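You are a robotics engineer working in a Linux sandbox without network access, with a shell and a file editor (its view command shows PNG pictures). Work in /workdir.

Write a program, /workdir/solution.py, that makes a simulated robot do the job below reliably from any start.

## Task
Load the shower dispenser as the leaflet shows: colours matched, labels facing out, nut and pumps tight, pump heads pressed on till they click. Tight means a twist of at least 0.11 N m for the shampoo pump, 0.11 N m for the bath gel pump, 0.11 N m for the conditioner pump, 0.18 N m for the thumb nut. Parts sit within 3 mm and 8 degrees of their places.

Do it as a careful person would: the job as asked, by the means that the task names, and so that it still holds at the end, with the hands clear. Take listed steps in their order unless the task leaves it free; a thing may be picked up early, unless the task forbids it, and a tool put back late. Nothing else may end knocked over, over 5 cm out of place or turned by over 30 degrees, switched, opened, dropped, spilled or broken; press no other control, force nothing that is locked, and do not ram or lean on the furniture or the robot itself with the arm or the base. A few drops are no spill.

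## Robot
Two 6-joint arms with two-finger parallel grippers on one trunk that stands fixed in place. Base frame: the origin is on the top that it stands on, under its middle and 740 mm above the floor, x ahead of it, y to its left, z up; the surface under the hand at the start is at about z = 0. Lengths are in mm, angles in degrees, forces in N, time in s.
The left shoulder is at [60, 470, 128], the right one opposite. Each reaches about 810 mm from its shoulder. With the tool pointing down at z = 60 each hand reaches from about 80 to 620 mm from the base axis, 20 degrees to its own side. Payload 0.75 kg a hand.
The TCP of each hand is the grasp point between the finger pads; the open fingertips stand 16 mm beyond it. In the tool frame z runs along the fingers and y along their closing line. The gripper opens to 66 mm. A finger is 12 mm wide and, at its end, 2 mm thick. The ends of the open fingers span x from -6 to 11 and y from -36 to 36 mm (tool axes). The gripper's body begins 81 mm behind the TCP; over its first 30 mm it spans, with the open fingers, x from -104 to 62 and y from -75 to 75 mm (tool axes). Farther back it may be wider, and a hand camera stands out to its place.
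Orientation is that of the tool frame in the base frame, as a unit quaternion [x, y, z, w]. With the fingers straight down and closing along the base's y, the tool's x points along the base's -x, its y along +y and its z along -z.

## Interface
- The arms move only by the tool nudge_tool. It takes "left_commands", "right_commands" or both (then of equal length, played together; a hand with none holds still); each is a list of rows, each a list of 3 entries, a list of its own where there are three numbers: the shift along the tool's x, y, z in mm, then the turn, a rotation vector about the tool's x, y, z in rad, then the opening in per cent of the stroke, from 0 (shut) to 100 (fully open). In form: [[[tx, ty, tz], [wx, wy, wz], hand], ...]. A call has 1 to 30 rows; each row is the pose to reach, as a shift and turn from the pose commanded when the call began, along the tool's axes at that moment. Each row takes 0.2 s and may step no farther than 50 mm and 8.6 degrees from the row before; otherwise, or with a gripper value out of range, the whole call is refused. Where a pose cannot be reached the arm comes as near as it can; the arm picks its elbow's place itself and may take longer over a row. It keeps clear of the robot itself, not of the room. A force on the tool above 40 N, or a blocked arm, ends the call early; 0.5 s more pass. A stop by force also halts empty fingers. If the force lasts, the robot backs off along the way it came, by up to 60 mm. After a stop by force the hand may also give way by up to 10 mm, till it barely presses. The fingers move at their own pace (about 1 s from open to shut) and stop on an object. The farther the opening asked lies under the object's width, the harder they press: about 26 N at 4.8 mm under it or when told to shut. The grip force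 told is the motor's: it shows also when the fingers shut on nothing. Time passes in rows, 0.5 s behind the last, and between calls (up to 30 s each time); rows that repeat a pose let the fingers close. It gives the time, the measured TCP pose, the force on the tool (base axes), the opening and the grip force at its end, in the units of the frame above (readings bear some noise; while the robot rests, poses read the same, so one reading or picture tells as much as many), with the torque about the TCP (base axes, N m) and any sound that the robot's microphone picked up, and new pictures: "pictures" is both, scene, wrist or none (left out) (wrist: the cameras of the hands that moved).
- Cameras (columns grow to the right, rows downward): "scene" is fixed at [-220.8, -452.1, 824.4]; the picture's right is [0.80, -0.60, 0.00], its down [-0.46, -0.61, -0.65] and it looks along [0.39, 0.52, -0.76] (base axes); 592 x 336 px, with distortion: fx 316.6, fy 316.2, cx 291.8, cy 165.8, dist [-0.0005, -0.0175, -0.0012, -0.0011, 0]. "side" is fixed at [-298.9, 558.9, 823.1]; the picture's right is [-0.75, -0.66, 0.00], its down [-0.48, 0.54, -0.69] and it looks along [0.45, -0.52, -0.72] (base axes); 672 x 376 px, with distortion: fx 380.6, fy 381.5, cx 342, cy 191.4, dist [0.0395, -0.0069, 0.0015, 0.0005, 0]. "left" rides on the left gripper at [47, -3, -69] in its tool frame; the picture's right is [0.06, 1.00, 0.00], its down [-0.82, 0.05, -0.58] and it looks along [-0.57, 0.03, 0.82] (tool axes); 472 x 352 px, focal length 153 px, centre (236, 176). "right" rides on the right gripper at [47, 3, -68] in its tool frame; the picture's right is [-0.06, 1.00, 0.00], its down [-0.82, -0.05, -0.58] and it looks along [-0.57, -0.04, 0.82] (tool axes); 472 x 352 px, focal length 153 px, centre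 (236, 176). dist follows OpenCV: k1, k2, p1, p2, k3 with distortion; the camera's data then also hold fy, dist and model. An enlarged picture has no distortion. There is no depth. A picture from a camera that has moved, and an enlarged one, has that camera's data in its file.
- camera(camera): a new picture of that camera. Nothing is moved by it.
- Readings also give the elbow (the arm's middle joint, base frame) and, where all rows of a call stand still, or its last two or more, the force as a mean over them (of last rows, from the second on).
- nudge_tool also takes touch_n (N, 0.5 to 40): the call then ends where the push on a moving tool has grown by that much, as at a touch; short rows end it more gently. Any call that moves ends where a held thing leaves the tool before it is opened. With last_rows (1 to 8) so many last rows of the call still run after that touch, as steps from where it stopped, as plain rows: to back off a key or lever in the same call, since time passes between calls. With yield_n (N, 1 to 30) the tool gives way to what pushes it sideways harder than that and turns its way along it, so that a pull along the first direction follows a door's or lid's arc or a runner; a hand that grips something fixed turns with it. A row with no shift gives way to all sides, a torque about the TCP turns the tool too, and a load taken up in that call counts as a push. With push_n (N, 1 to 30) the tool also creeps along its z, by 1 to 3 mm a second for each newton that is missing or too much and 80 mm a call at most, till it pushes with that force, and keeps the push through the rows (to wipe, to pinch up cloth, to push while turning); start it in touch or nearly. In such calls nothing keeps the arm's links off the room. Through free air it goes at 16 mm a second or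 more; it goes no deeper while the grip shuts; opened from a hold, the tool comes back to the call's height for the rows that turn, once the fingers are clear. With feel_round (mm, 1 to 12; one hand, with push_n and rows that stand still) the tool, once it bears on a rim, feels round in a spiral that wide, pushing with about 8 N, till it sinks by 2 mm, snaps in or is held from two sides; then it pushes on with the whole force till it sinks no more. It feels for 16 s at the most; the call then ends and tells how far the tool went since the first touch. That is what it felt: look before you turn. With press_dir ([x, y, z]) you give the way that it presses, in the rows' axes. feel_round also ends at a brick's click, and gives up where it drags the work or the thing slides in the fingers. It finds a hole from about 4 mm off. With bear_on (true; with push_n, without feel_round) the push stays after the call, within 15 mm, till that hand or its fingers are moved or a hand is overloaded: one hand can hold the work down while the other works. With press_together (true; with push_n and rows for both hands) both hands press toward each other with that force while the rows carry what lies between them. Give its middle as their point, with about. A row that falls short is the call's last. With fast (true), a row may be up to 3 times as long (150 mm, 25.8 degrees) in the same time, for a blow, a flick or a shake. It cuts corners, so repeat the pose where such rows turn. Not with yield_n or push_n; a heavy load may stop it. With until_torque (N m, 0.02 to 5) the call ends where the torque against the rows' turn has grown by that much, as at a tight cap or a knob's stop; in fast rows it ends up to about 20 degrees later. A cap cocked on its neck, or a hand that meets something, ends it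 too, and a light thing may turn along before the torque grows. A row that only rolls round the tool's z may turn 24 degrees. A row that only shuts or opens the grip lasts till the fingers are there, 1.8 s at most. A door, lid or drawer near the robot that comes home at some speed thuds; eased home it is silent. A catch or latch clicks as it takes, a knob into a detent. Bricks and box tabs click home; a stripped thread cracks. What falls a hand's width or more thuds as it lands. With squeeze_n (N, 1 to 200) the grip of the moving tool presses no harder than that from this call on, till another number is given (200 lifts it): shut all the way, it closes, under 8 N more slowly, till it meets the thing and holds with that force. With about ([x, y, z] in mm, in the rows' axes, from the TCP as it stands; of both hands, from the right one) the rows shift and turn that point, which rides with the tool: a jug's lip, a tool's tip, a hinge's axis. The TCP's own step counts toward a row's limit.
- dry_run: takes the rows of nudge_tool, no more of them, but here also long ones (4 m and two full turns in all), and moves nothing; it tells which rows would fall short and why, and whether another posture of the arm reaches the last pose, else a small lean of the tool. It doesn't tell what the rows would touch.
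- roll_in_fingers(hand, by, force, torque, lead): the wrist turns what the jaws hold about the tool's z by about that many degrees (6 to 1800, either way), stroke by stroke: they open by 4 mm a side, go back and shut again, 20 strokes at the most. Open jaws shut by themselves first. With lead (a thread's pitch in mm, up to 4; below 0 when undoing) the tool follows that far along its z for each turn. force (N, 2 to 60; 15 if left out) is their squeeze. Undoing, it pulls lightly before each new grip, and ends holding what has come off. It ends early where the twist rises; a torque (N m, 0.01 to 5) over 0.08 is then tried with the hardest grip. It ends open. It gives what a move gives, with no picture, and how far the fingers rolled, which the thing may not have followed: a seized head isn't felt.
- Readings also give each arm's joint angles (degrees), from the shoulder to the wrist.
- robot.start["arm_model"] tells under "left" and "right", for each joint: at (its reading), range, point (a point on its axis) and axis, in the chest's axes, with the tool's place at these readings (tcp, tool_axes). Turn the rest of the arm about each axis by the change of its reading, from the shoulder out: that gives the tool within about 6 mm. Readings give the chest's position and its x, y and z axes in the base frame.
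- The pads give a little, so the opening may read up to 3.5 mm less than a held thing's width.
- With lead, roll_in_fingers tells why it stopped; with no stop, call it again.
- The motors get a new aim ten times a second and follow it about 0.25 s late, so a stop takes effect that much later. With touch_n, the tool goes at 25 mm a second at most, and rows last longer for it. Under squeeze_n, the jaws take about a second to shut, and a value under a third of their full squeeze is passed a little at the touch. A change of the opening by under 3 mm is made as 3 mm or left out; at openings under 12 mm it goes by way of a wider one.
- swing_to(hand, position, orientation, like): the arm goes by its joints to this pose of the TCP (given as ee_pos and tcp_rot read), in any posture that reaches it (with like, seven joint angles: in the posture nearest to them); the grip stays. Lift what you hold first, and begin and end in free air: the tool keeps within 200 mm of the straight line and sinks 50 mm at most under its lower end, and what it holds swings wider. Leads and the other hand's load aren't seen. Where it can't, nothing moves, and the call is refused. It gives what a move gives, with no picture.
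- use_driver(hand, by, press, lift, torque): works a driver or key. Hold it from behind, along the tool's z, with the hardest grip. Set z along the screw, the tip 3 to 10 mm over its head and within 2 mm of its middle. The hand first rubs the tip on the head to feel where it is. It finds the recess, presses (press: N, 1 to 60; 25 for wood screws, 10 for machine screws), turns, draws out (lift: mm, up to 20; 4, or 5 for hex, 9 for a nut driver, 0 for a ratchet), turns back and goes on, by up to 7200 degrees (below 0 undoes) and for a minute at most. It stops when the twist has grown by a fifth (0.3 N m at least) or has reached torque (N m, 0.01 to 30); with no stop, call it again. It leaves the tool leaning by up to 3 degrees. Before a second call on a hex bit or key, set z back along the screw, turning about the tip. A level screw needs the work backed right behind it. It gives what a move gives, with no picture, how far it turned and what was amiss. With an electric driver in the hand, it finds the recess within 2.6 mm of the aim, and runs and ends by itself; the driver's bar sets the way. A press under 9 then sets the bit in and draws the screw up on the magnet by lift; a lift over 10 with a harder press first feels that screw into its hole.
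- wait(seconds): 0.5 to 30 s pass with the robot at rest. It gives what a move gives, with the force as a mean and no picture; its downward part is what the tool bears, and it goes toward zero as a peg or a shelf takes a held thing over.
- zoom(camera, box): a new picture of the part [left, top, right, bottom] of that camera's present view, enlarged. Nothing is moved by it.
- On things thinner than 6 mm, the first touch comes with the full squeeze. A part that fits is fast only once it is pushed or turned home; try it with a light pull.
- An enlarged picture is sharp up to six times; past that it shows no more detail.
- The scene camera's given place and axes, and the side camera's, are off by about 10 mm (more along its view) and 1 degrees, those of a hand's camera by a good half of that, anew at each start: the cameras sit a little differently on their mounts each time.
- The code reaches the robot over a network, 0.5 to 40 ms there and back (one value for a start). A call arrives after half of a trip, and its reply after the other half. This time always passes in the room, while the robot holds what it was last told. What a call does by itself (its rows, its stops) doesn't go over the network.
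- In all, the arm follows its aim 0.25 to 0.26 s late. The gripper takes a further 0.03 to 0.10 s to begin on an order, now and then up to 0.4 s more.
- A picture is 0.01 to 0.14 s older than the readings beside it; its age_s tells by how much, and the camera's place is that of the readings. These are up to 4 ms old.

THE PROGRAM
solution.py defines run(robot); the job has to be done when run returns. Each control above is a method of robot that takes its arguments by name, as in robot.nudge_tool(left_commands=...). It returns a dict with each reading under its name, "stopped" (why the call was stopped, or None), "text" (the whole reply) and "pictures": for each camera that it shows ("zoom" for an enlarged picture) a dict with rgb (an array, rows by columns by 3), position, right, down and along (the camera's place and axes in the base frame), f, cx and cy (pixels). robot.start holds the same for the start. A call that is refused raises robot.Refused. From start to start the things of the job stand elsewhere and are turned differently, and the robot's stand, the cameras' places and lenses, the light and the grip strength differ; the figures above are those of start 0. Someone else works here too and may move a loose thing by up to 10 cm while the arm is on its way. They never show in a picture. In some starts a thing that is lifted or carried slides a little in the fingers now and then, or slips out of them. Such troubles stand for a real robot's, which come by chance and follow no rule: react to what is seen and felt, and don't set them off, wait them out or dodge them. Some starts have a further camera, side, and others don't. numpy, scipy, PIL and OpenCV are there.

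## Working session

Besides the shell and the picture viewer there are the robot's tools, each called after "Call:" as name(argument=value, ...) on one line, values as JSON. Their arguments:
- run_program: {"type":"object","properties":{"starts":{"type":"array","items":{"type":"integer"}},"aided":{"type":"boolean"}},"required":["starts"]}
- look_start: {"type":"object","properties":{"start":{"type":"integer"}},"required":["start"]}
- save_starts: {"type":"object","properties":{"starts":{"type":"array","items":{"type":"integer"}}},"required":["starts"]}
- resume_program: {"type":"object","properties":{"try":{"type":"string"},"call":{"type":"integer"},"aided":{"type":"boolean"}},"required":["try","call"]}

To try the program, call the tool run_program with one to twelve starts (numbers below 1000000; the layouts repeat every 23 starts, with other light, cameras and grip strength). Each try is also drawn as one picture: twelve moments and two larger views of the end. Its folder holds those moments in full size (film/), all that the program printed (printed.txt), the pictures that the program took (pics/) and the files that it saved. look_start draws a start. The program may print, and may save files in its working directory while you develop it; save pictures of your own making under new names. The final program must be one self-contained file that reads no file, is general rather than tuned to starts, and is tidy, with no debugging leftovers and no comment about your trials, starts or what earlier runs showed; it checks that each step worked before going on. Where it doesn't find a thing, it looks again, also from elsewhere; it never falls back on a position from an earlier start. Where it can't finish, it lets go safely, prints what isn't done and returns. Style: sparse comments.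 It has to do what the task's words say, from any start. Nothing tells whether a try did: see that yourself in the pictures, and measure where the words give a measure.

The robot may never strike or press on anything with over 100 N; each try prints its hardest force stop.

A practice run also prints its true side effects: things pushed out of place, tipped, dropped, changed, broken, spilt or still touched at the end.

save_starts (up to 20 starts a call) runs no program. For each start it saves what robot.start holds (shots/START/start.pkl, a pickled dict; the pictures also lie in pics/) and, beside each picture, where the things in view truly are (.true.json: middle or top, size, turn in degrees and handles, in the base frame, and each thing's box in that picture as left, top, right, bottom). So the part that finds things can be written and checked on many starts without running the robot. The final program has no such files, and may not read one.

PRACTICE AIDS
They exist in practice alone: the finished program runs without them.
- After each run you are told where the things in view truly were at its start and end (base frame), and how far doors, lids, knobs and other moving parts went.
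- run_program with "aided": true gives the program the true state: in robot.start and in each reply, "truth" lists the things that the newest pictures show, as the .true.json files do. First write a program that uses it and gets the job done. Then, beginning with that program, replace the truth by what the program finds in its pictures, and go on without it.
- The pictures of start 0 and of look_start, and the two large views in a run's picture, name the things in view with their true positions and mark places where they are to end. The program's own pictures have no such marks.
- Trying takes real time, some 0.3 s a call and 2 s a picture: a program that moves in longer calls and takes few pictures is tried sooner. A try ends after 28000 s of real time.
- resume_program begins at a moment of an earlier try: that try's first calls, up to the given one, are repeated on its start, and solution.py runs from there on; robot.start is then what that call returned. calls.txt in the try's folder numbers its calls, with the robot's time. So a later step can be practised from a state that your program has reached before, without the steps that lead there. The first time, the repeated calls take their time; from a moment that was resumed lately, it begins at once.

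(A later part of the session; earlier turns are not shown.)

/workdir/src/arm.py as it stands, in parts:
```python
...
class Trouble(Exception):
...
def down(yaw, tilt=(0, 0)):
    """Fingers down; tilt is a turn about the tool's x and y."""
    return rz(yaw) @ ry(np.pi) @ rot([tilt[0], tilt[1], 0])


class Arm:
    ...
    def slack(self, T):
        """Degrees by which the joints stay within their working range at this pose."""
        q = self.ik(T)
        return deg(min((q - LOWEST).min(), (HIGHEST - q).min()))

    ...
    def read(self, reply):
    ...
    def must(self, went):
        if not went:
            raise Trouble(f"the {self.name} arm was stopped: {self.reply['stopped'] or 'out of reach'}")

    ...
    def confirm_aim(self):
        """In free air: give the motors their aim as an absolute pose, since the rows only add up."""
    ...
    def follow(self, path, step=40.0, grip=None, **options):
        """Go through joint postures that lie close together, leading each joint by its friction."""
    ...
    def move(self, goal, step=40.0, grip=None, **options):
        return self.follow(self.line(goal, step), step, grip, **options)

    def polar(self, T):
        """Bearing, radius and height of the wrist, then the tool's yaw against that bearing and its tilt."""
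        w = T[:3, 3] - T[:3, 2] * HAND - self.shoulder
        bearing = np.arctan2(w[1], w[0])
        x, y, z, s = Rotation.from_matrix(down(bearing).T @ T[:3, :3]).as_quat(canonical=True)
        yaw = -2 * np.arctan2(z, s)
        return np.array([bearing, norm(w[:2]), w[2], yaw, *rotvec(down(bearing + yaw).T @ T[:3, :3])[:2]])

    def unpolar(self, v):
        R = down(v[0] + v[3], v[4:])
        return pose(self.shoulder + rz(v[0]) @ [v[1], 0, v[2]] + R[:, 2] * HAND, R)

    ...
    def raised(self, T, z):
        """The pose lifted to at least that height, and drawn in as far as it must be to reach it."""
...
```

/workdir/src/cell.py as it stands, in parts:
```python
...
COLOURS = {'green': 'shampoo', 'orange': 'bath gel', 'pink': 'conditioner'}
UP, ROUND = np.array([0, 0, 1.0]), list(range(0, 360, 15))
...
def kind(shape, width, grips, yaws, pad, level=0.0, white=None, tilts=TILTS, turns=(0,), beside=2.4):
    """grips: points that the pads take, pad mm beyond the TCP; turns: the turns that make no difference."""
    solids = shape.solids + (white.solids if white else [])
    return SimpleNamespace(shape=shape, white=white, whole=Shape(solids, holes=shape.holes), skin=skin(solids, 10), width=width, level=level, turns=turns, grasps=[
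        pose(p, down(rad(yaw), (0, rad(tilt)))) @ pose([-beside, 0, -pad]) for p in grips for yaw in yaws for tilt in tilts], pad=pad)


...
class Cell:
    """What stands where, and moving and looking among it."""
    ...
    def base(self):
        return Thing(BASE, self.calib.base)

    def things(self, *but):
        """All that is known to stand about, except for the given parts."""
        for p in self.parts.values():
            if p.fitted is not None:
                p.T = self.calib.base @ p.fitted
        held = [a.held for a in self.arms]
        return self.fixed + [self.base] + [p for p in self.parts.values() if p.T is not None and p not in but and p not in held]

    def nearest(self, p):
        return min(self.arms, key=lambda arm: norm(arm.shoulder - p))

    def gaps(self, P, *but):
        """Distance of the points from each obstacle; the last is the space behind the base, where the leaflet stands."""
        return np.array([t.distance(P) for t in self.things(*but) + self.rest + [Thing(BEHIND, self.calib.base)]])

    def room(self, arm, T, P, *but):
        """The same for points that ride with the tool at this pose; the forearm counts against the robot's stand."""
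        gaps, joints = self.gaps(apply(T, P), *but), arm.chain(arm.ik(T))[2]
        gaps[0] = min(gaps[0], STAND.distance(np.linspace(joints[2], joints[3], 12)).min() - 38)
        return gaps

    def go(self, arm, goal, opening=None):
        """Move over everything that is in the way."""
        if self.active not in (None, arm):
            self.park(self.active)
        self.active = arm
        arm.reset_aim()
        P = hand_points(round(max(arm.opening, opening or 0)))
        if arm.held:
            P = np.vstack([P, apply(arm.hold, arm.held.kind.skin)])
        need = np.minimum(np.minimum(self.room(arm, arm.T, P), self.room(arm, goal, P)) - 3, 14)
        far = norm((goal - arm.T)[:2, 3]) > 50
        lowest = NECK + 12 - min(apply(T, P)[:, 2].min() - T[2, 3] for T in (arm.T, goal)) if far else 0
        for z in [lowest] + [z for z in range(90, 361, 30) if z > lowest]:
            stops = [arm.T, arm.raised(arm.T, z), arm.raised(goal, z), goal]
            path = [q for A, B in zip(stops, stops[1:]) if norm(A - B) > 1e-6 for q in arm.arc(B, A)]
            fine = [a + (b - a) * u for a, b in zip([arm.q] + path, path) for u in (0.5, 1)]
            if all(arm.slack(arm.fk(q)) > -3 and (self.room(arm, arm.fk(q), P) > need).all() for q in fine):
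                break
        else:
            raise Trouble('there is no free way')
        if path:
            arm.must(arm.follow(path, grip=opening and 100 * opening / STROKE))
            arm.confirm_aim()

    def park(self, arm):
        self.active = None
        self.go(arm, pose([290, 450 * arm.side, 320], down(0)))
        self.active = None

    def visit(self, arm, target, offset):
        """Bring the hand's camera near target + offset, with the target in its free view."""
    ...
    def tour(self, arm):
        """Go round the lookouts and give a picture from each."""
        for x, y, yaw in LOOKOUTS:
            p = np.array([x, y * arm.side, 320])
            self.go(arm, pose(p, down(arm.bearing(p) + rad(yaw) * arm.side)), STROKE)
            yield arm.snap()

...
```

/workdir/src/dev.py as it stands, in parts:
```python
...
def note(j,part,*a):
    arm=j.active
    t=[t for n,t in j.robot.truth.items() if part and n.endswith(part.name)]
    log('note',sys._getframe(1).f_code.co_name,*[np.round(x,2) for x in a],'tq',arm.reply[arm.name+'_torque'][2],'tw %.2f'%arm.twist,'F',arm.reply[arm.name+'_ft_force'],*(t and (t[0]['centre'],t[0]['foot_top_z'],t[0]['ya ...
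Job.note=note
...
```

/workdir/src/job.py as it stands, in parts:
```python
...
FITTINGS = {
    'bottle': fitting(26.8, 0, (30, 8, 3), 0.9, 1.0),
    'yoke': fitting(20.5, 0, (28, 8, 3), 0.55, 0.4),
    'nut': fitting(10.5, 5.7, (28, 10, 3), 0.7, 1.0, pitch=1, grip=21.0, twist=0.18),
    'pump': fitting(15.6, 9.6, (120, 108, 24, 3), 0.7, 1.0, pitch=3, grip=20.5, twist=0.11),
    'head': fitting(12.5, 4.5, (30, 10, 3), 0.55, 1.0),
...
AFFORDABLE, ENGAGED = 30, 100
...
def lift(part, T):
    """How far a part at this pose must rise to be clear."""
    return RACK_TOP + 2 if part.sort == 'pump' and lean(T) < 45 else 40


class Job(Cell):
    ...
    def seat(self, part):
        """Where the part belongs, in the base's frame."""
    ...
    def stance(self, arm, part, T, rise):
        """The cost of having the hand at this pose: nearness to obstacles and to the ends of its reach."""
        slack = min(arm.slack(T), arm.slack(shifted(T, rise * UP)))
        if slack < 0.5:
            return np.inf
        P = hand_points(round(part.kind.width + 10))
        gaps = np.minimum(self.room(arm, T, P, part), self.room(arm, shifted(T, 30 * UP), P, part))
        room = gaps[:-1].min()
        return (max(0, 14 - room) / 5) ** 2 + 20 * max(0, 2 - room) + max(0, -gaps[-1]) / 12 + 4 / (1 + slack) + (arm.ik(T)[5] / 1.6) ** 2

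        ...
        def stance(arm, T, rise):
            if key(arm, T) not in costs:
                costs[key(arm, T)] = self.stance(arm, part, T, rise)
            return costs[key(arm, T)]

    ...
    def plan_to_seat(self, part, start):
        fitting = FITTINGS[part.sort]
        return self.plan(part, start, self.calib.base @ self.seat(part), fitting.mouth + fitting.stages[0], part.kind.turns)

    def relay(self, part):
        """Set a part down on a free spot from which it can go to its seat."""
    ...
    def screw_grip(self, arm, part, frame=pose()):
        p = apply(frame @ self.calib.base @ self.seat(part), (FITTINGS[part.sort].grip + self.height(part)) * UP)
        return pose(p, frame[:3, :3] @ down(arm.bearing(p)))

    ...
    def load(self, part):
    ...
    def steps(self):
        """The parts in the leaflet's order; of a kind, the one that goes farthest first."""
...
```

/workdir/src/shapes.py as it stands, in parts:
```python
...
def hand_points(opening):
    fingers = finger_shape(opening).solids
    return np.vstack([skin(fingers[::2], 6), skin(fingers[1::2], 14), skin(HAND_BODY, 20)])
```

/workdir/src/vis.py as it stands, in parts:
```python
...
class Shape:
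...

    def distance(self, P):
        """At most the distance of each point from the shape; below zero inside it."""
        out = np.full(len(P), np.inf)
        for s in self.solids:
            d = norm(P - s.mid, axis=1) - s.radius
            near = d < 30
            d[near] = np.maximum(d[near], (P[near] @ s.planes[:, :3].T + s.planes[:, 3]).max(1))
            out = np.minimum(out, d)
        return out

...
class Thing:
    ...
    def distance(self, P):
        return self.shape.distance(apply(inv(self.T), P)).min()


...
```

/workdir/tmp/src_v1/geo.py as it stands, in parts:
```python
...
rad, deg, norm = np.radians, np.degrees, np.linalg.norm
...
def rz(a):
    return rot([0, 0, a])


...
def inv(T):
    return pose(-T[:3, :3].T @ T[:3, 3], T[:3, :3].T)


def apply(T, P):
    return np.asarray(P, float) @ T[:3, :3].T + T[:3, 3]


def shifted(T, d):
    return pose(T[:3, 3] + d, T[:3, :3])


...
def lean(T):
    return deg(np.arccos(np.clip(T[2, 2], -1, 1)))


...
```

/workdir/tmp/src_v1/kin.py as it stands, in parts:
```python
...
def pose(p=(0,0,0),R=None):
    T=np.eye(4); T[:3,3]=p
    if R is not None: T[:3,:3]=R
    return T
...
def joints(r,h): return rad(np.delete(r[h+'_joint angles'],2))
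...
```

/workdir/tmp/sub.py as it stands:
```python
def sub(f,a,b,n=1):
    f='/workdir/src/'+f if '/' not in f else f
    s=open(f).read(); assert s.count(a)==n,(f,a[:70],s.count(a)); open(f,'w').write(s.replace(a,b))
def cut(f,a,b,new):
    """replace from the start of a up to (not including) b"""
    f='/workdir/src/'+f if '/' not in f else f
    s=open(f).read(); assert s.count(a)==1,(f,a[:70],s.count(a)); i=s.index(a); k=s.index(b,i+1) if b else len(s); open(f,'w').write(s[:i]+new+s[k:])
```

```bash
cd /workdir; python - <<'E'
import sys; sys.path.insert(0,'tmp')
from sub import *
sub('vis.py','    def distance(self, P):\n        """At most','    def distance(self, P, within=30):\n        """At most')
sub('vis.py','near = d < 30','near = d < within')
sub('cell.py','np.linspace(joints[2], joints[3], 12)).min() - 38','np.linspace(joints[2], joints[3], 12), 70).min() - 38')
E
cat > tmp/t_plan.py <<'E'
import sys,json,glob,pickle,time; sys.path[:0]=['src','.','tmp']
from job import *
NAMES={v:k for k,v in COLOURS.items()}
def world(s):
    T={}
    for f in glob.glob(f'shots/{s}/**/*.true.json',recursive=True):
        for t in json.load(open(f))['things']: T[t['name']]=t
    j=Job(SimpleNamespace(start=pickle.load(open(f'shots/{s}/start.pkl','rb'))))
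    pp=T['conditioner pump']; yaw=rad(pp['yaw']+90)
    j.calib.x[24:]=*(np.array(pp['centre'])+rz(yaw)@[-60,270,0])[:2],yaw
    j.pocket=dict(green=60,orange=0,pink=-60); j.truth={}
    for (sort,tint),p in j.parts.items():
        n={'bottle':f'square {COLOURS.get(tint)} bottle','pump':f'{COLOURS.get(tint)} pump','head':f'{COLOURS.get(tint)} pump head','yoke':'locking yoke','nut':'thumb nut'}[sort]
        if n not in T: print(s,'missing',n); continue
        t=T[n]; R=rz(rad(t['yaw']+90)); c=np.array(t['centre'])
        p.T=pose(c-R@{'bottle':[0,0,63],'pump':[0,0,-33.3],'head':[-10.6,0,10.5],'yoke':[22,0,2.5],'nut':[0,0,7.5]}[sort],R)
    j.fixed.append(Thing(RACK,pose([*pp['centre'][:2],0],rz(yaw)),'wood'))
    for a in j.arms:
        def send(aims,grip=None,a=a,**k):
            a.aim=np.array(aims[-1]); a.motors=a.aim+a.sag(a.aim)
            if grip is not None: a.grip=grip; a.opening=grip*.66
            return True
        a.send=send; a.confirm_aim=lambda:None; a.reaches=lambda T:True; a.snap=lambda *x:None; a.lost=False
        a.follow(a.arc(pose([290, 450 * a.side, 320], down(0))))
    return j
if __name__=='__main__':
  for s in map(int,sys.argv[1:]) if sys.argv[1:] else range(23):
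    j=world(s); out=[]; t0=time.time()
    try:
      for a in j.arms:
        list(j.tour(a))
        for offset in (-110, 0, 265), (0, 0, 275), (70, 0, 275): j.visit(a, apply(j.calib.base, [15, 0, 25]), j.calib.base[:3, :3] @ offset)
      for p in j.steps():
        if p.T is None: continue
        j.visit(j.nearest(p.T[:3,3]),apply(p.T, [0, 0, p.shape.points[:, 2].max()]),(260 if p.sort=='yoke' else 190)*UP)
        c,a,g,turn=j.plan_to_seat(p,p.T); out.append('%s%s:%s%d/%.0f'%(p.tint[0].upper(),p.sort[0],a and a.name[0],a and 180-lean(g) or 0,c))
        if c>AFFORDABLE:
            def sd(arm,T): out.append('relay%s'%T[:2,3]); p.T=T
            j.take=lambda *a:None; j.set_down=sd; j.relay(p); c,a,g,turn=j.plan_to_seat(p,p.T)
        f=FITTINGS[p.sort]
        j.go(a,shifted(p.T@g,40*UP),p.kind.width+16); a.move(p.T@g); a.held,a.hold=p,inv(g); a.move(shifted(a.T,lift(p,p.T)*UP),grip=p.kind.width/.66)
        H=j.calib.base@j.seat(p)@turn@g; j.go(a,shifted(H,(f.mouth+f.stages[0])*UP)); a.move(H); a.held=None; a.move(shifted(H,50*UP))
        p.fitted=j.seat(p); j.things()
        j.visit(a, apply(p.T, [0, 0, p.kind.shape.points[:, 2].mean()]), j.calib.base[:3, :3] @ [-105, 0, 150])
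        if f.pitch:
            a=min(j.arms, key=lambda a: j.stance(a, p, j.screw_grip(a, p), 45)); j.go(a,shifted(j.screw_grip(a,p),45*UP),p.kind.width+10)
            j.visit(a, apply(p.T, [0, 0, p.kind.shape.points[:, 2].mean()]), j.calib.base[:3, :3] @ [-105, 0, 150])
      j.park(j.active)
    except Trouble as e:
      import traceback; out.append('FAIL '+str(e)+str([f.lineno for f in traceback.extract_tb(e.__traceback__)]))
    print(s,' '.join(out),'%.0fs'%(time.time()-t0),flush=True)
E
(python tmp/t_plan.py $(seq 0 11) > tmp/p1.txt 2>&1 &  python tmp/t_plan.py $(seq 12 22) > tmp/p2.txt 2>&1; wait); cat tmp/p1.txt tmp/p2.txt
```

```text
0 Pb:l0/1 Ob:l0/4 Gb:l0/1 By:l0/2 Bn:r19/8 Gp:r27/19 Op:r19/14 Pp:r0/9 Gh:r26/6 Oh:r10/2 Ph:r10/2 10s
1 Pb:l19/3 Ob:l0/4 Gb:l0/0 By:l0/2 Bn:r0/5 Gp:r10/11 Op:r0/9 Pp:r0/9 Gh:r10/2 Oh:r10/3 Ph:r0/1 9s
2 Pb:l19/3 Ob:l0/4 Gb:l0/0 FAIL there is no free way[35, 136, 115] 3s
3 Pb:l19/2 Ob:l0/4 Gb:l0/0 By:l0/2 Bn:r0/5 Gp:r10/11 Op:r0/9 Pp:r0/9 Gh:r0/2 Oh:r10/2 Ph:r10/2 9s
4 Pb:l19/3 Ob:l0/4 Gb:l0/0 By:l0/2 Bn:r10/6 FAIL there is no free way[41, 115] 4s
5 Pb:l0/0 Ob:l0/4 Gb:l0/0 By:l0/2 Bn:r10/6 FAIL there is no free way[41, 115] 4s
6 Pb:l0/1 Ob:l0/4 Gb:l0/0 By:l0/2 Bn:r10/6 FAIL there is no free way[41, 115] 4s
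7 Pb:l19/3 Ob:l0/4 Gb:l0/0 FAIL there is no free way[35, 136, 115] 2s
8 Pb:l19/3 Ob:l0/4 Gb:l0/1 By:l0/2 Bn:r0/5 Gp:r10/11 Op:r0/9 Pp:r0/9 Gh:r0/1 Oh:r0/1 Ph:r0/1 10s
9 Pb:l0/1 Ob:l0/4 Gb:l0/1 By:l0/2 Bn:r0/6 Gp:r19/14 Op:r0/10 Pp:r0/9 Gh:r10/2 Oh:r0/1 Ph:r0/1 10s
10 Pb:r0/0 Ob:r10/7 Gb:r0/0 By:r0/2 Bn:l0/5 Gp:l27/19 Op:l19/14 Pp:l0/9 Gh:r10/2 Oh:l10/3 Ph:l0/1 10s
11 Pb:l19/2 Ob:l10/7 Gb:l0/0 By:l0/2 Bn:r0/6 FAIL there is no free way[41, 115] 4s
12 Pb:l19/3 Ob:l0/4 Gb:l0/0 By:l0/2 Bn:r0/5 Gp:r10/11 Op:r0/9 Pp:r0/9 Gh:r0/1 Oh:r10/2 Ph:r0/1 9s
13 Pb:l19/4 Ob:l0/4 Gb:l0/0 By:l0/2 Bn:r0/5 Gp:r10/11 Op:r0/9 Pp:r0/9 Gh:r0/1 Oh:r10/2 Ph:r10/2 10s
14 Pb:None0/60 relay[100. 120.] Ob:l0/4 Gb:l0/0 By:l0/2 Bn:r10/6 Gp:r10/11 Op:r0/9 Pp:r0/9 Gh:r0/1 Oh:r0/3 Ph:r0/1 10s
15 Pb:l19/3 Ob:l0/4 Gb:l0/0 By:l0/2 Bn:r10/7 Gp:r10/11 Op:r0/9 Pp:r0/9 Gh:r10/2 Oh:r0/1 Ph:r0/1 9s
16 Pb:l19/3 Ob:l0/4 Gb:l0/0 By:l0/2 Bn:r10/7 Gp:r10/11 Op:r0/9 Pp:r0/9 Gh:r0/1 Oh:r0/1 Ph:r0/2 10s
17 Pb:l19/2 Ob:l0/4 Gb:l0/0 By:l0/2 Bn:r0/5 Gp:r10/11 Op:r0/9 Pp:r0/9 Gh:r0/1 Oh:r10/2 Ph:r10/2 10s
18 Pb:l19/3 Ob:l0/4 Gb:l0/1 By:l0/2 Bn:r0/5 Gp:r10/11 Op:r0/9 Pp:r0/9 Gh:r0/1 Oh:r10/1 Ph:r10/2 9s
19 Pb:l19/2 Ob:l0/4 Gb:l0/0 By:l0/2 Bn:r10/6 Gp:r10/11 Op:r0/9 Pp:r0/9 Gh:r10/2 Oh:r0/1 Ph:r0/1 10s
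20 Pb:l19/4 Ob:l0/4 Gb:l0/0 By:l0/2 Bn:r0/5 Gp:r10/11 Op:r0/9 Pp:r0/9 Gh:r0/1 Oh:r0/1 Ph:r0/1 9s
21 Pb:l0/1 Ob:l0/4 Gb:l0/0 By:l0/2 Bn:r19/8 Gp:r27/19 Op:r19/14 Pp:r0/9 Gh:r27/6 Oh:r10/2 Ph:r0/1 10s
22 Pb:l0/1 Ob:l0/4 Gb:l0/0 By:l0/2 Bn:r19/8 Gp:r19/14 Op:r0/10 Pp:r0/9 Gh:r10/1 Oh:r0/3 Ph:r0/1 9s
```

```bash
cd /workdir; cat > tmp/t_way.py <<'E'
import sys; sys.path[:0]=['src','.','tmp']
import job,cell
from job import *
np.set_printoptions(suppress=True,linewidth=200,precision=0)
go=Cell.go
def dbg(self,arm,goal,opening=None):
    try: return go(self,arm,goal,opening)
    except Trouble:
        P = hand_points(round(max(arm.opening, opening or 0)))
        print('from',arm.name,arm.T[:3,3],deg(arm.q),'to',goal[:3,3],deg(arm.ik(goal)))
        need = np.minimum(np.minimum(self.room(arm, arm.T, P), self.room(arm, goal, P)) - 3, 14); print('need',need)
        for z in range(150,361,60):
            stops = [arm.T, arm.raised(arm.T, z), arm.raised(goal, z), goal]
            path = [q for A, B in zip(stops, stops[1:]) if norm(A - B) > 1e-6 for q in arm.arc(B, A)]
            G=np.array([self.room(arm,arm.fk(q),P)-need for q in path]); i,k=np.unravel_index(G.argmin(),G.shape)
            print(z,'slack %.0f'%min(arm.slack(arm.fk(q)) for q in path),'worst %.0f obst %d at'%(G[i,k],k),arm.fk(path[i])[:3,3],deg(path[i]),'hand %.0f'%STAND.distance(apply(arm.fk(path[i]),P)).min())
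        raise
Cell.go=dbg
exec(open('tmp/t_plan.py').read())
E
python tmp/t_way.py 2 4
```

```text
from left [129.  12. 225.] [ 94.  19.  70. -30.  92.  93.] to [-48. 151. 207.] [109.  -4.  99.   0.  85. -26.]
need [14. 14. 14. 14. 14. 14. 14. 14. 14. 14. 14. 14. 14. 14. 14.]
150 slack 34 worst -38 obst 0 at [-39.  88. 206.] [105.   2.  93.  -0.  78.   5.] hand -24
210 slack 34 worst -37 obst 0 at [-39.  88. 209.] [105.   2.  92.  -0.  78.   5.] hand -23
270 slack 22 worst -28 obst 0 at [-44. 101. 266.] [106.   1.  82.   0.  91.  -1.] hand -14
330 slack 9 worst -14 obst 0 at [-44. 101. 326.] [106.   4.  67.   0. 103.  -1.] hand -0
2 Pb:l19/3 Ob:l0/4 Gb:l0/0 FAIL there is no free way[35, 136, 7, 115] 3s
from right [ 62. -59. 129.] [90. 13. 92.  0. 76. -1.] to [  56. -103.   58.] [ 96.  12. 109. -10.  64. -62.]
need [14. 14. 14. 14. 14. 14. 14. 14. 14. 14. 14. 14. 14. 14. 14.]
150 slack 40 worst -24 obst 0 at [ 53. -89. 149.] [ 93.   9.  94.  -3.  82. -33.] hand -10
210 slack 29 worst -9 obst 0 at [ 53. -93. 209.] [ 93.   7.  86.  -4.  93. -40.] hand 5
270 slack 17 worst -1 obst 0 at [  56. -103.  164.] [ 96.   5.  97.  -9.  82. -65.] hand 13
330 slack 4 worst -0 obst 0 at [  56. -103.  136.] [ 96.   6. 100.  -9.  77. -64.] hand 14
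4 Pb:l19/3 Ob:l0/4 Gb:l0/0 By:l0/2 Bn:r10/6 FAIL there is no free way[41, 7, 115] 4s
```

```bash
cd /workdir; python - <<'E'
import sys; sys.path.insert(0,'tmp')
from sub import *
cut('cell.py',"        for z in [lowest] + [z","    def park(",'''        least, best = 7, None
        for detour, z in itertools.product((False, True), [lowest] + [z for z in range(90, 361, 30) if z > lowest]):
            stops = [arm.T, arm.raised(arm.T, z), arm.raised(goal, z), goal]
            if detour:
                stops.insert(2, arm.unpolar(np.r_[rad(-55) * arm.side, 330, (arm.polar(stops[1]) + arm.polar(stops[2]))[2:] / 2]))
            path = [q for A, B in zip(stops, stops[1:]) if norm(A - B) > 1e-6 for q in arm.arc(B, A)]
            short = 0
            for T in (arm.fk(a + (b - a) * u) for a, b in zip([arm.q] + path, path) for u in (0.5, 1)):
                short = max(short, (need - self.room(arm, T, P)).max(), np.inf if arm.slack(T) < -3 else 0)
                if short >= least:
                    break
            if short < least:
                least, best = short - 1, path
            if least < 1:
                break
        if best is None:
            raise Trouble('there is no free way')
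        if best:
            arm.must(arm.follow(best, grip=opening and 100 * opening / STROKE))
            arm.confirm_aim()

''')
E
(python tmp/t_plan.py 2 4 5 > tmp/p1.txt 2>&1 &  python tmp/t_plan.py 6 7 11 > tmp/p2.txt 2>&1; wait); cat tmp/p1.txt tmp/p2.txt
```

```text
2 Pb:l19/3 Ob:l0/4 Gb:l0/0 By:l0/2 Bn:r0/5 Gp:r10/11 Op:r0/9 Pp:r0/9 Gh:r0/1 Oh:r0/3 Ph:r10/2 10s
4 Pb:l19/3 Ob:l0/4 Gb:l0/0 By:l0/2 Bn:r10/6 Gp:r10/11 Op:r0/9 Pp:r0/9 Gh:r0/1 Oh:r0/1 Ph:r10/2 10s
5 Pb:l0/0 Ob:l0/4 Gb:l0/0 By:l0/2 Bn:r10/6 FAIL there is no free way[41, 124] 4s
6 Pb:l0/1 Ob:l0/4 Gb:l0/0 By:l0/2 Bn:r10/6 Gp:r27/19 Op:r19/14 Pp:r0/9 Gh:r32/11 Oh:r10/2 Ph:r0/1 11s
7 Pb:l19/3 Ob:l0/4 Gb:l0/0 By:l0/2 Bn:r0/6 Gp:r10/11 Op:r0/9 Pp:r0/9 Gh:r0/1 Oh:r0/1 Ph:r0/1 11s
11 Pb:l19/2 Ob:l10/7 Gb:l0/0 By:l0/2 Bn:r0/6 Gp:r10/11 Op:r0/9 Pp:r0/9 Gh:r0/1 Oh:r0/1 Ph:r10/3 11s
```

```bash
cd /workdir; python tmp/t_way.py 5
```

```text
from right [  30. -103.  130.] [ 95.   5. 103.   0.  73.  26.] to [   8. -140.   58.] [102.  10. 112.  -6.  67. -28.]
need [14. 14. 14. 14. 14. 14. 14. 14. 14. 14. 14. 14. 14. 14. 14.]
150 slack 38 worst -22 obst 0 at [  10. -127.  149.] [ 99.   3. 101.  -1.  81.  -5.] hand -8
210 slack 27 worst -14 obst 0 at [   8. -140.  172.] [102.   2.  99.  -5.  88. -30.] hand 0
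270 slack 16 worst -14 obst 0 at [   8. -140.  164.] [102.   2. 100.  -5.  86. -30.] hand 0
330 slack 3 worst -14 obst 0 at [   8. -140.  175.] [102.   2.  99.  -5.  88. -30.] hand 0
5 Pb:l0/0 Ob:l0/4 Gb:l0/0 By:l0/2 Bn:r10/6 FAIL there is no free way[41, 7, 124] 5s
```

```bash
cd /workdir; python - <<'E'
import sys; sys.path.insert(0,'tmp')
from sub import *
sub('job.py',"        room = gaps[:-1].min()\n","        room = min(gaps[:-1].min(), *(STAND.distance(apply(T, P) + z * UP).min() for z in (70, 120, 170)))\n")
E
(python tmp/t_plan.py $(seq 0 11) > tmp/p1.txt 2>&1 &  python tmp/t_plan.py $(seq 12 22) > tmp/p2.txt 2>&1; wait); cat tmp/p1.txt tmp/p2.txt | cut -c1-150 | grep -E 'FAIL|relay|^(5|10|6) '; cat tmp/p?.txt | wc -l
```

```text
5 Pb:l0/0 Ob:l0/4 Gb:l0/0 By:l0/2 Bn:r10/6 Gp:r27/19 Op:r19/14 Pp:r0/9 Gh:r26/17 Oh:r10/2 Ph:l0/2 11s
6 Pb:l0/1 Ob:l0/4 Gb:l0/0 By:l0/2 Bn:r10/6 Gp:r27/19 Op:r19/14 Pp:r0/9 Gh:r32/11 Oh:r10/2 Ph:r0/1 11s
10 Pb:r0/0 Ob:r10/7 Gb:r0/0 By:r0/2 Bn:l0/5 Gp:l27/19 Op:l19/14 Pp:l0/9 Gh:r10/2 Oh:l10/3 Ph:l0/1 11s
14 Pb:None0/60 relay[100. 120.] Ob:l0/4 Gb:l0/0 By:l0/2 Bn:r10/6 Gp:r10/11 Op:r0/9 Pp:r0/9 Gh:r0/1 Oh:r0/3 Ph:r0/1 11s
23
```

Call:
run_program(starts=[0,10,14,3], aided=true)

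```text
start 0: the program ran to its end; ended at 300 s after 366 calls; force stops 0; side effects: hk nut is still touched; picture: runs/028_start0/film.png
truly, at the start (base frame, mm): square shampoo bottle middle [197.0, 319.0, 63.0], turned -106.0 degrees; square bath gel bottle middle [268.0, 210.0, 63.0], turned -94.0 degrees; square conditioner bottle middle [291.0, 431.0, 63.0], turned -105.0 degrees; locking yoke middle [20.0, 231.0, 3.0], turned -62.0 degrees; thumb nut middle [153.0, -97.0, 8.0], turned -104.0 degrees; shampoo pump middle [220.0, -282.0, 79.0], turned -90.0 degrees; bath gel pump middle [220.0, -158.0, 79.0], turned -90.0 degrees; conditioner pump middle [220.0, -220.0, 79.0], turned -90.0 degrees; shampoo pump head middle [29.0, -199.0, 11.0], turned -122.0 degrees; bath gel pump head middle [-16.0, -275.0, 11.0], turned -129.0 degrees; conditioner pump head middle [137.0, -191.0, 11.0], turned -110.0 degrees; leaflet middle [464.0, 78.0, 133.0], turned -88.0 degrees
truly, at the end (base frame, mm): square shampoo bottle middle [160.0, 111.0, 71.0], turned -90.0 degrees; square bath gel bottle middle [160.0, 51.0, 71.0], turned -90.0 degrees; square conditioner bottle middle [161.0, -10.0, 71.0], turned -90.0 degrees; locking yoke middle [182.0, 51.0, 116.0], turned -90.0 degrees; thumb nut middle [212.0, 50.0, 131.0], turned -59.0 degrees; shampoo pump middle [220.0, -282.0, 79.0], turned -90.0 degrees; bath gel pump middle [220.0, -158.0, 79.0], turned -90.0 degrees; conditioner pump middle [220.0, -220.0, 79.0], turned -90.0 degrees; shampoo pump head middle [29.0, -199.0, 11.0], turned -122.0 degrees; bath gel pump head middle [-16.0, -275.0, 11.0], turned -129.0 degrees; conditioner pump head middle [137.0, -191.0, 11.0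], turned -110.0 degrees; leaflet middle [464.0, 78.0, 133.0], turned -88.0 degrees
result = getattr(arr, method)(*args, **kwds)
numpy._core._exceptions._UFuncOutputCastingError: Cannot cast ufunc 'multiply' output from dtype('float64') to dtype('bool') with casting rule 'same_kind'
 real 373 in calls 352 16:30:49

start 10: the program ran to its end; ended at 278 s after 365 calls; force stops 0; side effects: hk nut is still touched; picture: runs/028_start10/film.png
truly, at the start (base frame, mm): square shampoo bottle middle [98.0, -320.0, 63.0], turned 116.0 degrees; square bath gel bottle middle [-29.0, -128.0, 63.0], turned 75.0 degrees; square conditioner bottle middle [-5.0, -273.0, 63.0], turned 124.0 degrees; locking yoke middle [231.0, -340.0, 17.0], turned 82.0 degrees; thumb nut middle [318.0, 40.0, 8.0], turned 126.0 degrees; shampoo pump middle [80.0, 282.0, 79.0], turned 90.0 degrees; bath gel pump middle [80.0, 158.0, 79.0], turned 90.0 degrees; conditioner pump middle [80.0, 220.0, 79.0], turned 90.0 degrees; shampoo pump head middle [246.0, 96.0, 11.0], turned 82.0 degrees; bath gel pump head middle [167.0, 251.0, 11.0], turned 88.0 degrees; conditioner pump head middle [204.0, 152.0, 11.0], turned 84.0 degrees
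truly, at the end (base frame, mm): square shampoo bottle middle [140.0, -110.0, 71.0], turned 90.0 degrees; square bath gel bottle middle [140.0, -50.0, 71.0], turned 90.0 degrees; square conditioner bottle middle [140.0, 9.0, 71.0], turned 90.0 degrees; locking yoke middle [119.0, -50.0, 116.0], turned 90.0 degrees; thumb nut middle [88.0, -50.0, 131.0], turned -121.0 degrees; shampoo pump middle [80.0, 282.0, 79.0], turned 90.0 degrees; bath gel pump middle [80.0, 158.0, 79.0], turned 90.0 degrees; conditioner pump middle [80.0, 220.0, 79.0], turned 90.0 degrees; shampoo pump head middle [246.0, 96.0, 11.0], turned 82.0 degrees; bath gel pump head middle [167.0, 251.0, 11.0], turned 88.0 degrees; conditioner pump head middle [204.0, 152.0, 11.0], turned 84.0 degrees; leaflet middle [-228.0, -136.0, 133.0], turned 90.0 degrees
result = getattr(arr, method)(*args, **kwds)
numpy._core._exceptions._UFuncOutputCastingError: Cannot cast ufunc 'multiply' output from dtype('float64') to dtype('bool') with casting rule 'same_kind'
 real 365 in calls 342 16:30:54

start 14: the program ran to its end; ended at 330 s after 433 calls; force stops 0; side effects: hk nut is still touched; picture: runs/028_start14/film.png
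truly, at the start (base frame, mm): square shampoo bottle middle [160.0, 238.0, 63.0], turned -100.0 degrees; square bath gel bottle middle [214.0, 164.0, 63.0], turned -113.0 degrees; square conditioner bottle middle [70.0, 331.0, 63.0], turned -89.0 degrees; locking yoke middle [60.0, 182.0, 17.0], turned -91.0 degrees; thumb nut middle [80.0, -158.0, 8.0], turned -61.0 degrees; shampoo pump middle [220.0, -382.0, 79.0], turned -90.0 degrees; bath gel pump middle [220.0, -258.0, 79.0], turned -90.0 degrees; conditioner pump middle [220.0, -320.0, 79.0], turned -90.0 degrees; shampoo pump head middle [10.0, -322.0, 11.0], turned -118.0 degrees; bath gel pump head middle [90.0, -350.0, 11.0], turned -94.0 degrees; conditioner pump head middle [-1.0, -120.0, 11.0], turned -102.0 degrees; leaflet middle [433.0, -107.0, 133.0], turned -75.0 degrees
truly, at the end (base frame, mm): square shampoo bottle middle [159.0, 11.0, 71.0], turned -90.0 degrees; square bath gel bottle middle [160.0, -49.0, 71.0], turned -90.0 degrees; square conditioner bottle middle [160.0, -111.0, 71.0], turned -90.0 degrees; locking yoke middle [181.0, -50.0, 116.0], turned -90.0 degrees; thumb nut middle [212.0, -50.0, 131.0], turned 40.0 degrees; shampoo pump middle [220.0, -382.0, 79.0], turned -90.0 degrees; bath gel pump middle [220.0, -258.0, 79.0], turned -90.0 degrees; conditioner pump middle [220.0, -320.0, 79.0], turned -90.0 degrees; shampoo pump head middle [10.0, -322.0, 11.0], turned -118.0 degrees; bath gel pump head middle [90.0, -350.0, 11.0], turned -94.0 degrees; conditioner pump head middle [-1.0, -120.0, 11.0], turned -102.0 degrees; leaflet middle [433.0, -107.0, 133.0], turned -75.0 degrees
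result = getattr(arr, method)(*args, **kwds)
numpy._core._exceptions._UFuncOutputCastingError: Cannot cast ufunc 'multiply' output from dtype('float64') to dtype('bool') with casting rule 'same_kind'
 real 422 in calls 400 16:30:52

start 3: the program ran to its end; ended at 292 s after 380 calls; force stops 0; side effects: hk nut is still touched; picture: runs/028_start3/film.png
truly, at the start (base frame, mm): square shampoo bottle middle [152.0, 173.0, 63.0], turned -119.0 degrees; square bath gel bottle middle [226.0, 123.0, 63.0], turned -98.0 degrees; square conditioner bottle middle [163.0, 255.0, 63.0], turned -66.0 degrees; locking yoke middle [50.0, 251.0, 16.0], turned -84.0 degrees; thumb nut middle [69.0, -159.0, 8.0], turned -102.0 degrees; shampoo pump middle [220.0, -382.0, 79.0], turned -90.0 degrees; bath gel pump middle [220.0, -258.0, 79.0], turned -90.0 degrees; conditioner pump middle [220.0, -320.0, 79.0], turned -90.0 degrees; shampoo pump head middle [76.0, -323.0, 11.0], turned -93.0 degrees; bath gel pump head middle [149.0, -317.0, 11.0], turned -95.0 degrees; conditioner pump head middle [149.0, -263.0, 11.0], turned -91.0 degrees
truly, at the end (base frame, mm): square shampoo bottle middle [160.0, 11.0, 71.0], turned -90.0 degrees; square bath gel bottle middle [159.0, -49.0, 71.0], turned -90.0 degrees; square conditioner bottle middle [160.0, -109.0, 71.0], turned -90.0 degrees; locking yoke middle [182.0, -49.0, 116.0], turned -90.0 degrees; thumb nut middle [212.0, -50.0, 131.0], turned -46.0 degrees; shampoo pump middle [220.0, -382.0, 79.0], turned -90.0 degrees; bath gel pump middle [220.0, -258.0, 79.0], turned -90.0 degrees; conditioner pump middle [220.0, -320.0, 79.0], turned -90.0 degrees; shampoo pump head middle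 [76.0, -323.0, 11.0], turned -93.0 degrees; bath gel pump head middle [149.0, -317.0, 11.0], turned -95.0 degrees; conditioner pump head middle [149.0, -263.0, 11.0], turned -91.0 degrees; leaflet middle [396.0, 10.0, 133.0], turned -100.0 degrees
result = getattr(arr, method)(*args, **kwds)
numpy._core._exceptions._UFuncOutputCastingError: Cannot cast ufunc 'multiply' output from dtype('float64') to dtype('bool') with casting rule 'same_kind'
 real 373 in calls 351 16:30:48
```

```bash
cd /workdir; python - <<'E'
import sys; sys.path.insert(0,'tmp')
from sub import *
sub('dev.py',"np.round(x,2) for x in a]","np.round(np.asarray(x,float),2) for x in a]")
E
for s in 0 10 14 3; do echo == $s; grep -E 'note measure|recover|Trouble|  ! ' runs/028_start$s/log.txt | sed 's/   */ /g; s/ tq .* F \[[^]]*\]//' | cut -c1-190; done
```

```text
== 0
 83 88.0 ! dry_run None ['every row is in reach']
 84 88.0 ! dry_run None ['every row is in reach']
 85 88.0 ! dry_run None ['every row is in reach']
 86 88.0 ! dry_run None ['every row is in reach']
 130 122.3 note measure 0.92 [ 1.11 -0.39 0.33] [-0.28 -0.06 -0.12] [161.0, -10.0, 71.0] [8.0, 134.0] 0.0 0
 136 125.8 ! dry_run None ['every row is in reach']
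 137 125.8 ! dry_run None ['every row is in reach']
 138 125.8 ! dry_run None ['every row is in reach']
 139 125.8 ! dry_run None ['every row is in reach']
 184 157.9 note measure 0.89 [0.62 0.16 0.19] [-0.06 -0.16 -0.31] [160.0, 51.0, 71.0] [8.0, 134.0] 0.0 0
 190 161.4 ! dry_run None ['every row is in reach']
 191 161.4 ! dry_run None ['every row is in reach']
 192 161.4 ! dry_run None ['every row is in reach']
 193 161.4 ! dry_run None ['every row is in reach']
 235 190.7 note measure 0.93 [0.75 0.46 0.13] [-0.1 -0.07 -0. ] [160.0, 111.0, 71.0] [8.0, 134.0] 0.0 0
 240 195.5 ! dry_run None ['every row is in reach']
 241 195.5 ! dry_run None ['every row is in reach']
 242 195.5 ! dry_run None ['every row is in reach']
 243 195.5 ! dry_run None ['every row is in reach']
 290 230.1 note measure 0.99 [0.23 0.9 0.01] [0.3 0.59 0.08] [182.0, 51.0, 116.0] [113.0, 118.0] 0.0 0
 297 238.8 ! dry_run None ['every row is in reach']
 298 238.8 ! dry_run None ['every row is in reach']
 299 238.8 ! dry_run None ['every row is in reach']
 300 238.8 ! dry_run None ['every row is in reach']
 345 276.0 note measure 0.7 [ 0.61 -0.25 6. ] [-0.01 0.06 -0. ] [212.0, 50.0, 132.0] [124.0, 139.0] -32.0 0
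== 10
 80 74.4 ! dry_run None ['every row is in reach']
 81 74.4 ! dry_run None ['every row is in reach']
 82 74.4 ! dry_run None ['every row is in reach']
 83 74.4 ! dry_run None ['every row is in reach']
 129 104.2 note measure 0.84 [ 0.7 0.61 -0.06] [-0.15 0.04 0.06] [140.0, 9.0, 71.0] [8.0, 134.0] 180.0 0
 135 108.2 ! dry_run None ['every row is in reach']
 136 108.2 ! dry_run None ['every row is in reach']
 137 108.2 ! dry_run None ['every row is in reach']
 138 108.2 ! dry_run None ['every row is in reach']
 186 140.4 note measure 0.87 [ 0.38 -0.37 0.22] [-0.16 -0.14 0.28] [140.0, -50.0, 71.0] [8.0, 134.0] 180.0 0
 192 143.8 ! dry_run None ['every row is in reach']
 193 143.8 ! dry_run None ['every row is in reach']
 194 143.8 ! dry_run None ['every row is in reach']
 195 143.8 ! dry_run None ['every row is in reach']
 238 173.1 note measure 0.93 [0.35 0.12 0.02] [-0.13 -0.06 -0.23] [140.0, -110.0, 71.0] [8.0, 134.0] 180.0 0
 243 177.5 ! dry_run None ['every row is in reach']
 244 177.5 ! dry_run None ['every row is in reach']
 245 177.5 ! dry_run None ['every row is in reach']
 246 177.5 ! dry_run None ['every row is in reach']
 290 211.3 note measure 0.89 [-0.66 -0.25 -0.12] [-0.01 0.45 0.18] [119.0, -50.0, 116.0] [113.0, 118.0] 180.0 0
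 297 221.2 ! dry_run None ['every row is in reach']
 298 221.2 ! dry_run None ['every row is in reach']
 299 221.2 ! dry_run None ['every row is in reach']
 300 221.2 ! dry_run None ['every row is in reach']
 347 259.8 note measure 0.76 [ 0.75 -0.24 5.85] [ 0.14 0.18 -0. ] [88.0, -50.0, 132.0] [124.0, 139.0] 268.0 0
== 14
 86 80.0 ! dry_run None ['every row is in reach']
 87 80.0 ! dry_run None ['every row is in reach']
 88 80.0 ! dry_run None ['every row is in reach']
 89 80.0 ! dry_run None ['every row is in reach']
 126 109.4 ! dry_run None []
 127 109.4 ! dry_run None ['every row is in reach']
 128 109.4 ! dry_run None []
 129 109.4 ! dry_run None ['every row is in reach']
 178 150.4 note measure 0.88 [ 0.6 -0.24 0.15] [ 0.2 -0.33 0.16] [160.0, -110.0, 71.0] [8.0, 134.0] 0.0 0
 186 157.9 ! dry_run None ['every row is in reach']
 187 157.9 ! dry_run None ['every row is in reach']
 188 157.9 ! dry_run None ['every row is in reach']
 189 157.9 ! dry_run None ['every row is in reach']
 236 192.1 note measure 0.89 [0.44 0.71 0.38] [ 0.09 -0.12 -0.49] [160.0, -49.0, 71.0] [8.0, 134.0] -1.0 0
 242 196.0 ! dry_run None ['every row is in reach']
 243 196.0 ! dry_run None ['every row is in reach']
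 244 196.0 ! dry_run None ['every row is in reach']
 245 196.0 ! dry_run None ['every row is in reach']
 286 225.0 note measure 0.94 [-0.07 0.65 0.25] [-0.04 -0.11 -0.04] [159.0, 11.0, 71.0] [8.0, 134.0] 0.0 0
 291 229.5 ! dry_run None ['every row is in reach']
 292 229.5 ! dry_run None ['every row is in reach']
 293 229.5 ! dry_run None ['every row is in reach']
 294 229.5 ! dry_run None ['every row is in reach']
 334 259.1 note measure 0.98 [-0.27 -0.16 -0.13] [0.05 1.03 0.38] [181.0, -50.0, 116.0] [113.0, 118.0] 0.0 0
 341 268.3 ! dry_run None ['every row is in reach']
 342 268.3 ! dry_run None ['every row is in reach']
 343 268.3 ! dry_run None ['every row is in reach']
 344 268.3 ! dry_run None ['every row is in reach']
 415 312.9 note measure 0.69 [1.03 0.17 5.64] [ 0.49 -0.26 -0. ] [212.0, -50.0, 132.0] [124.0, 139.0] 68.0 0
== 3
 83 88.8 ! dry_run None ['every row is in reach']
 84 88.8 ! dry_run None ['every row is in reach']
 85 88.8 ! dry_run None ['every row is in reach']
 86 88.8 ! dry_run None ['every row is in reach']
 134 123.8 note measure 0.91 [ 0.4 -0.02 0.46] [-0.4 -0.36 -0.04] [160.0, -109.0, 71.0] [8.0, 134.0] 0.0 0
 140 127.0 ! dry_run None ['every row is in reach']
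 141 127.0 ! dry_run None ['every row is in reach']
 142 127.0 ! dry_run None ['every row is in reach']
 143 127.0 ! dry_run None ['every row is in reach']
 189 158.2 note measure 0.87 [-0.03 0.47 0.21] [ 0.03 -0.13 -0.1 ] [159.0, -49.0, 71.0] [8.0, 134.0] 0.0 0
 195 161.3 ! dry_run None ['every row is in reach']
 196 161.3 ! dry_run None ['every row is in reach']
 197 161.3 ! dry_run None ['every row is in reach']
 198 161.3 ! dry_run None ['every row is in reach']
 240 189.9 note measure 0.91 [0.32 0.7 0.15] [ 0.02 -0.11 0.11] [160.0, 11.0, 71.0] [8.0, 134.0] 0.0 0
 245 193.0 ! dry_run None ['every row is in reach']
 246 193.0 ! dry_run None ['every row is in reach']
 247 193.0 ! dry_run None ['every row is in reach']
 248 193.0 ! dry_run None ['every row is in reach']
 297 228.2 note measure 0.96 [0.16 0.98 0.23] [-0.02 0.27 0.12] [182.0, -49.0, 116.0] [113.0, 118.0] 0.0 0
 304 238.4 ! dry_run None ['every row is in reach']
 305 238.4 ! dry_run None ['every row is in reach']
 306 238.4 ! dry_run None ['every row is in reach']
 307 238.4 ! dry_run None ['every row is in reach']
 362 273.7 note measure 0.73 [ 0.26 -0.34 6.24] [ 0.55 -0.03 -0. ] [212.0, -50.0, 132.0] [124.0, 139.0] -18.0 0
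```

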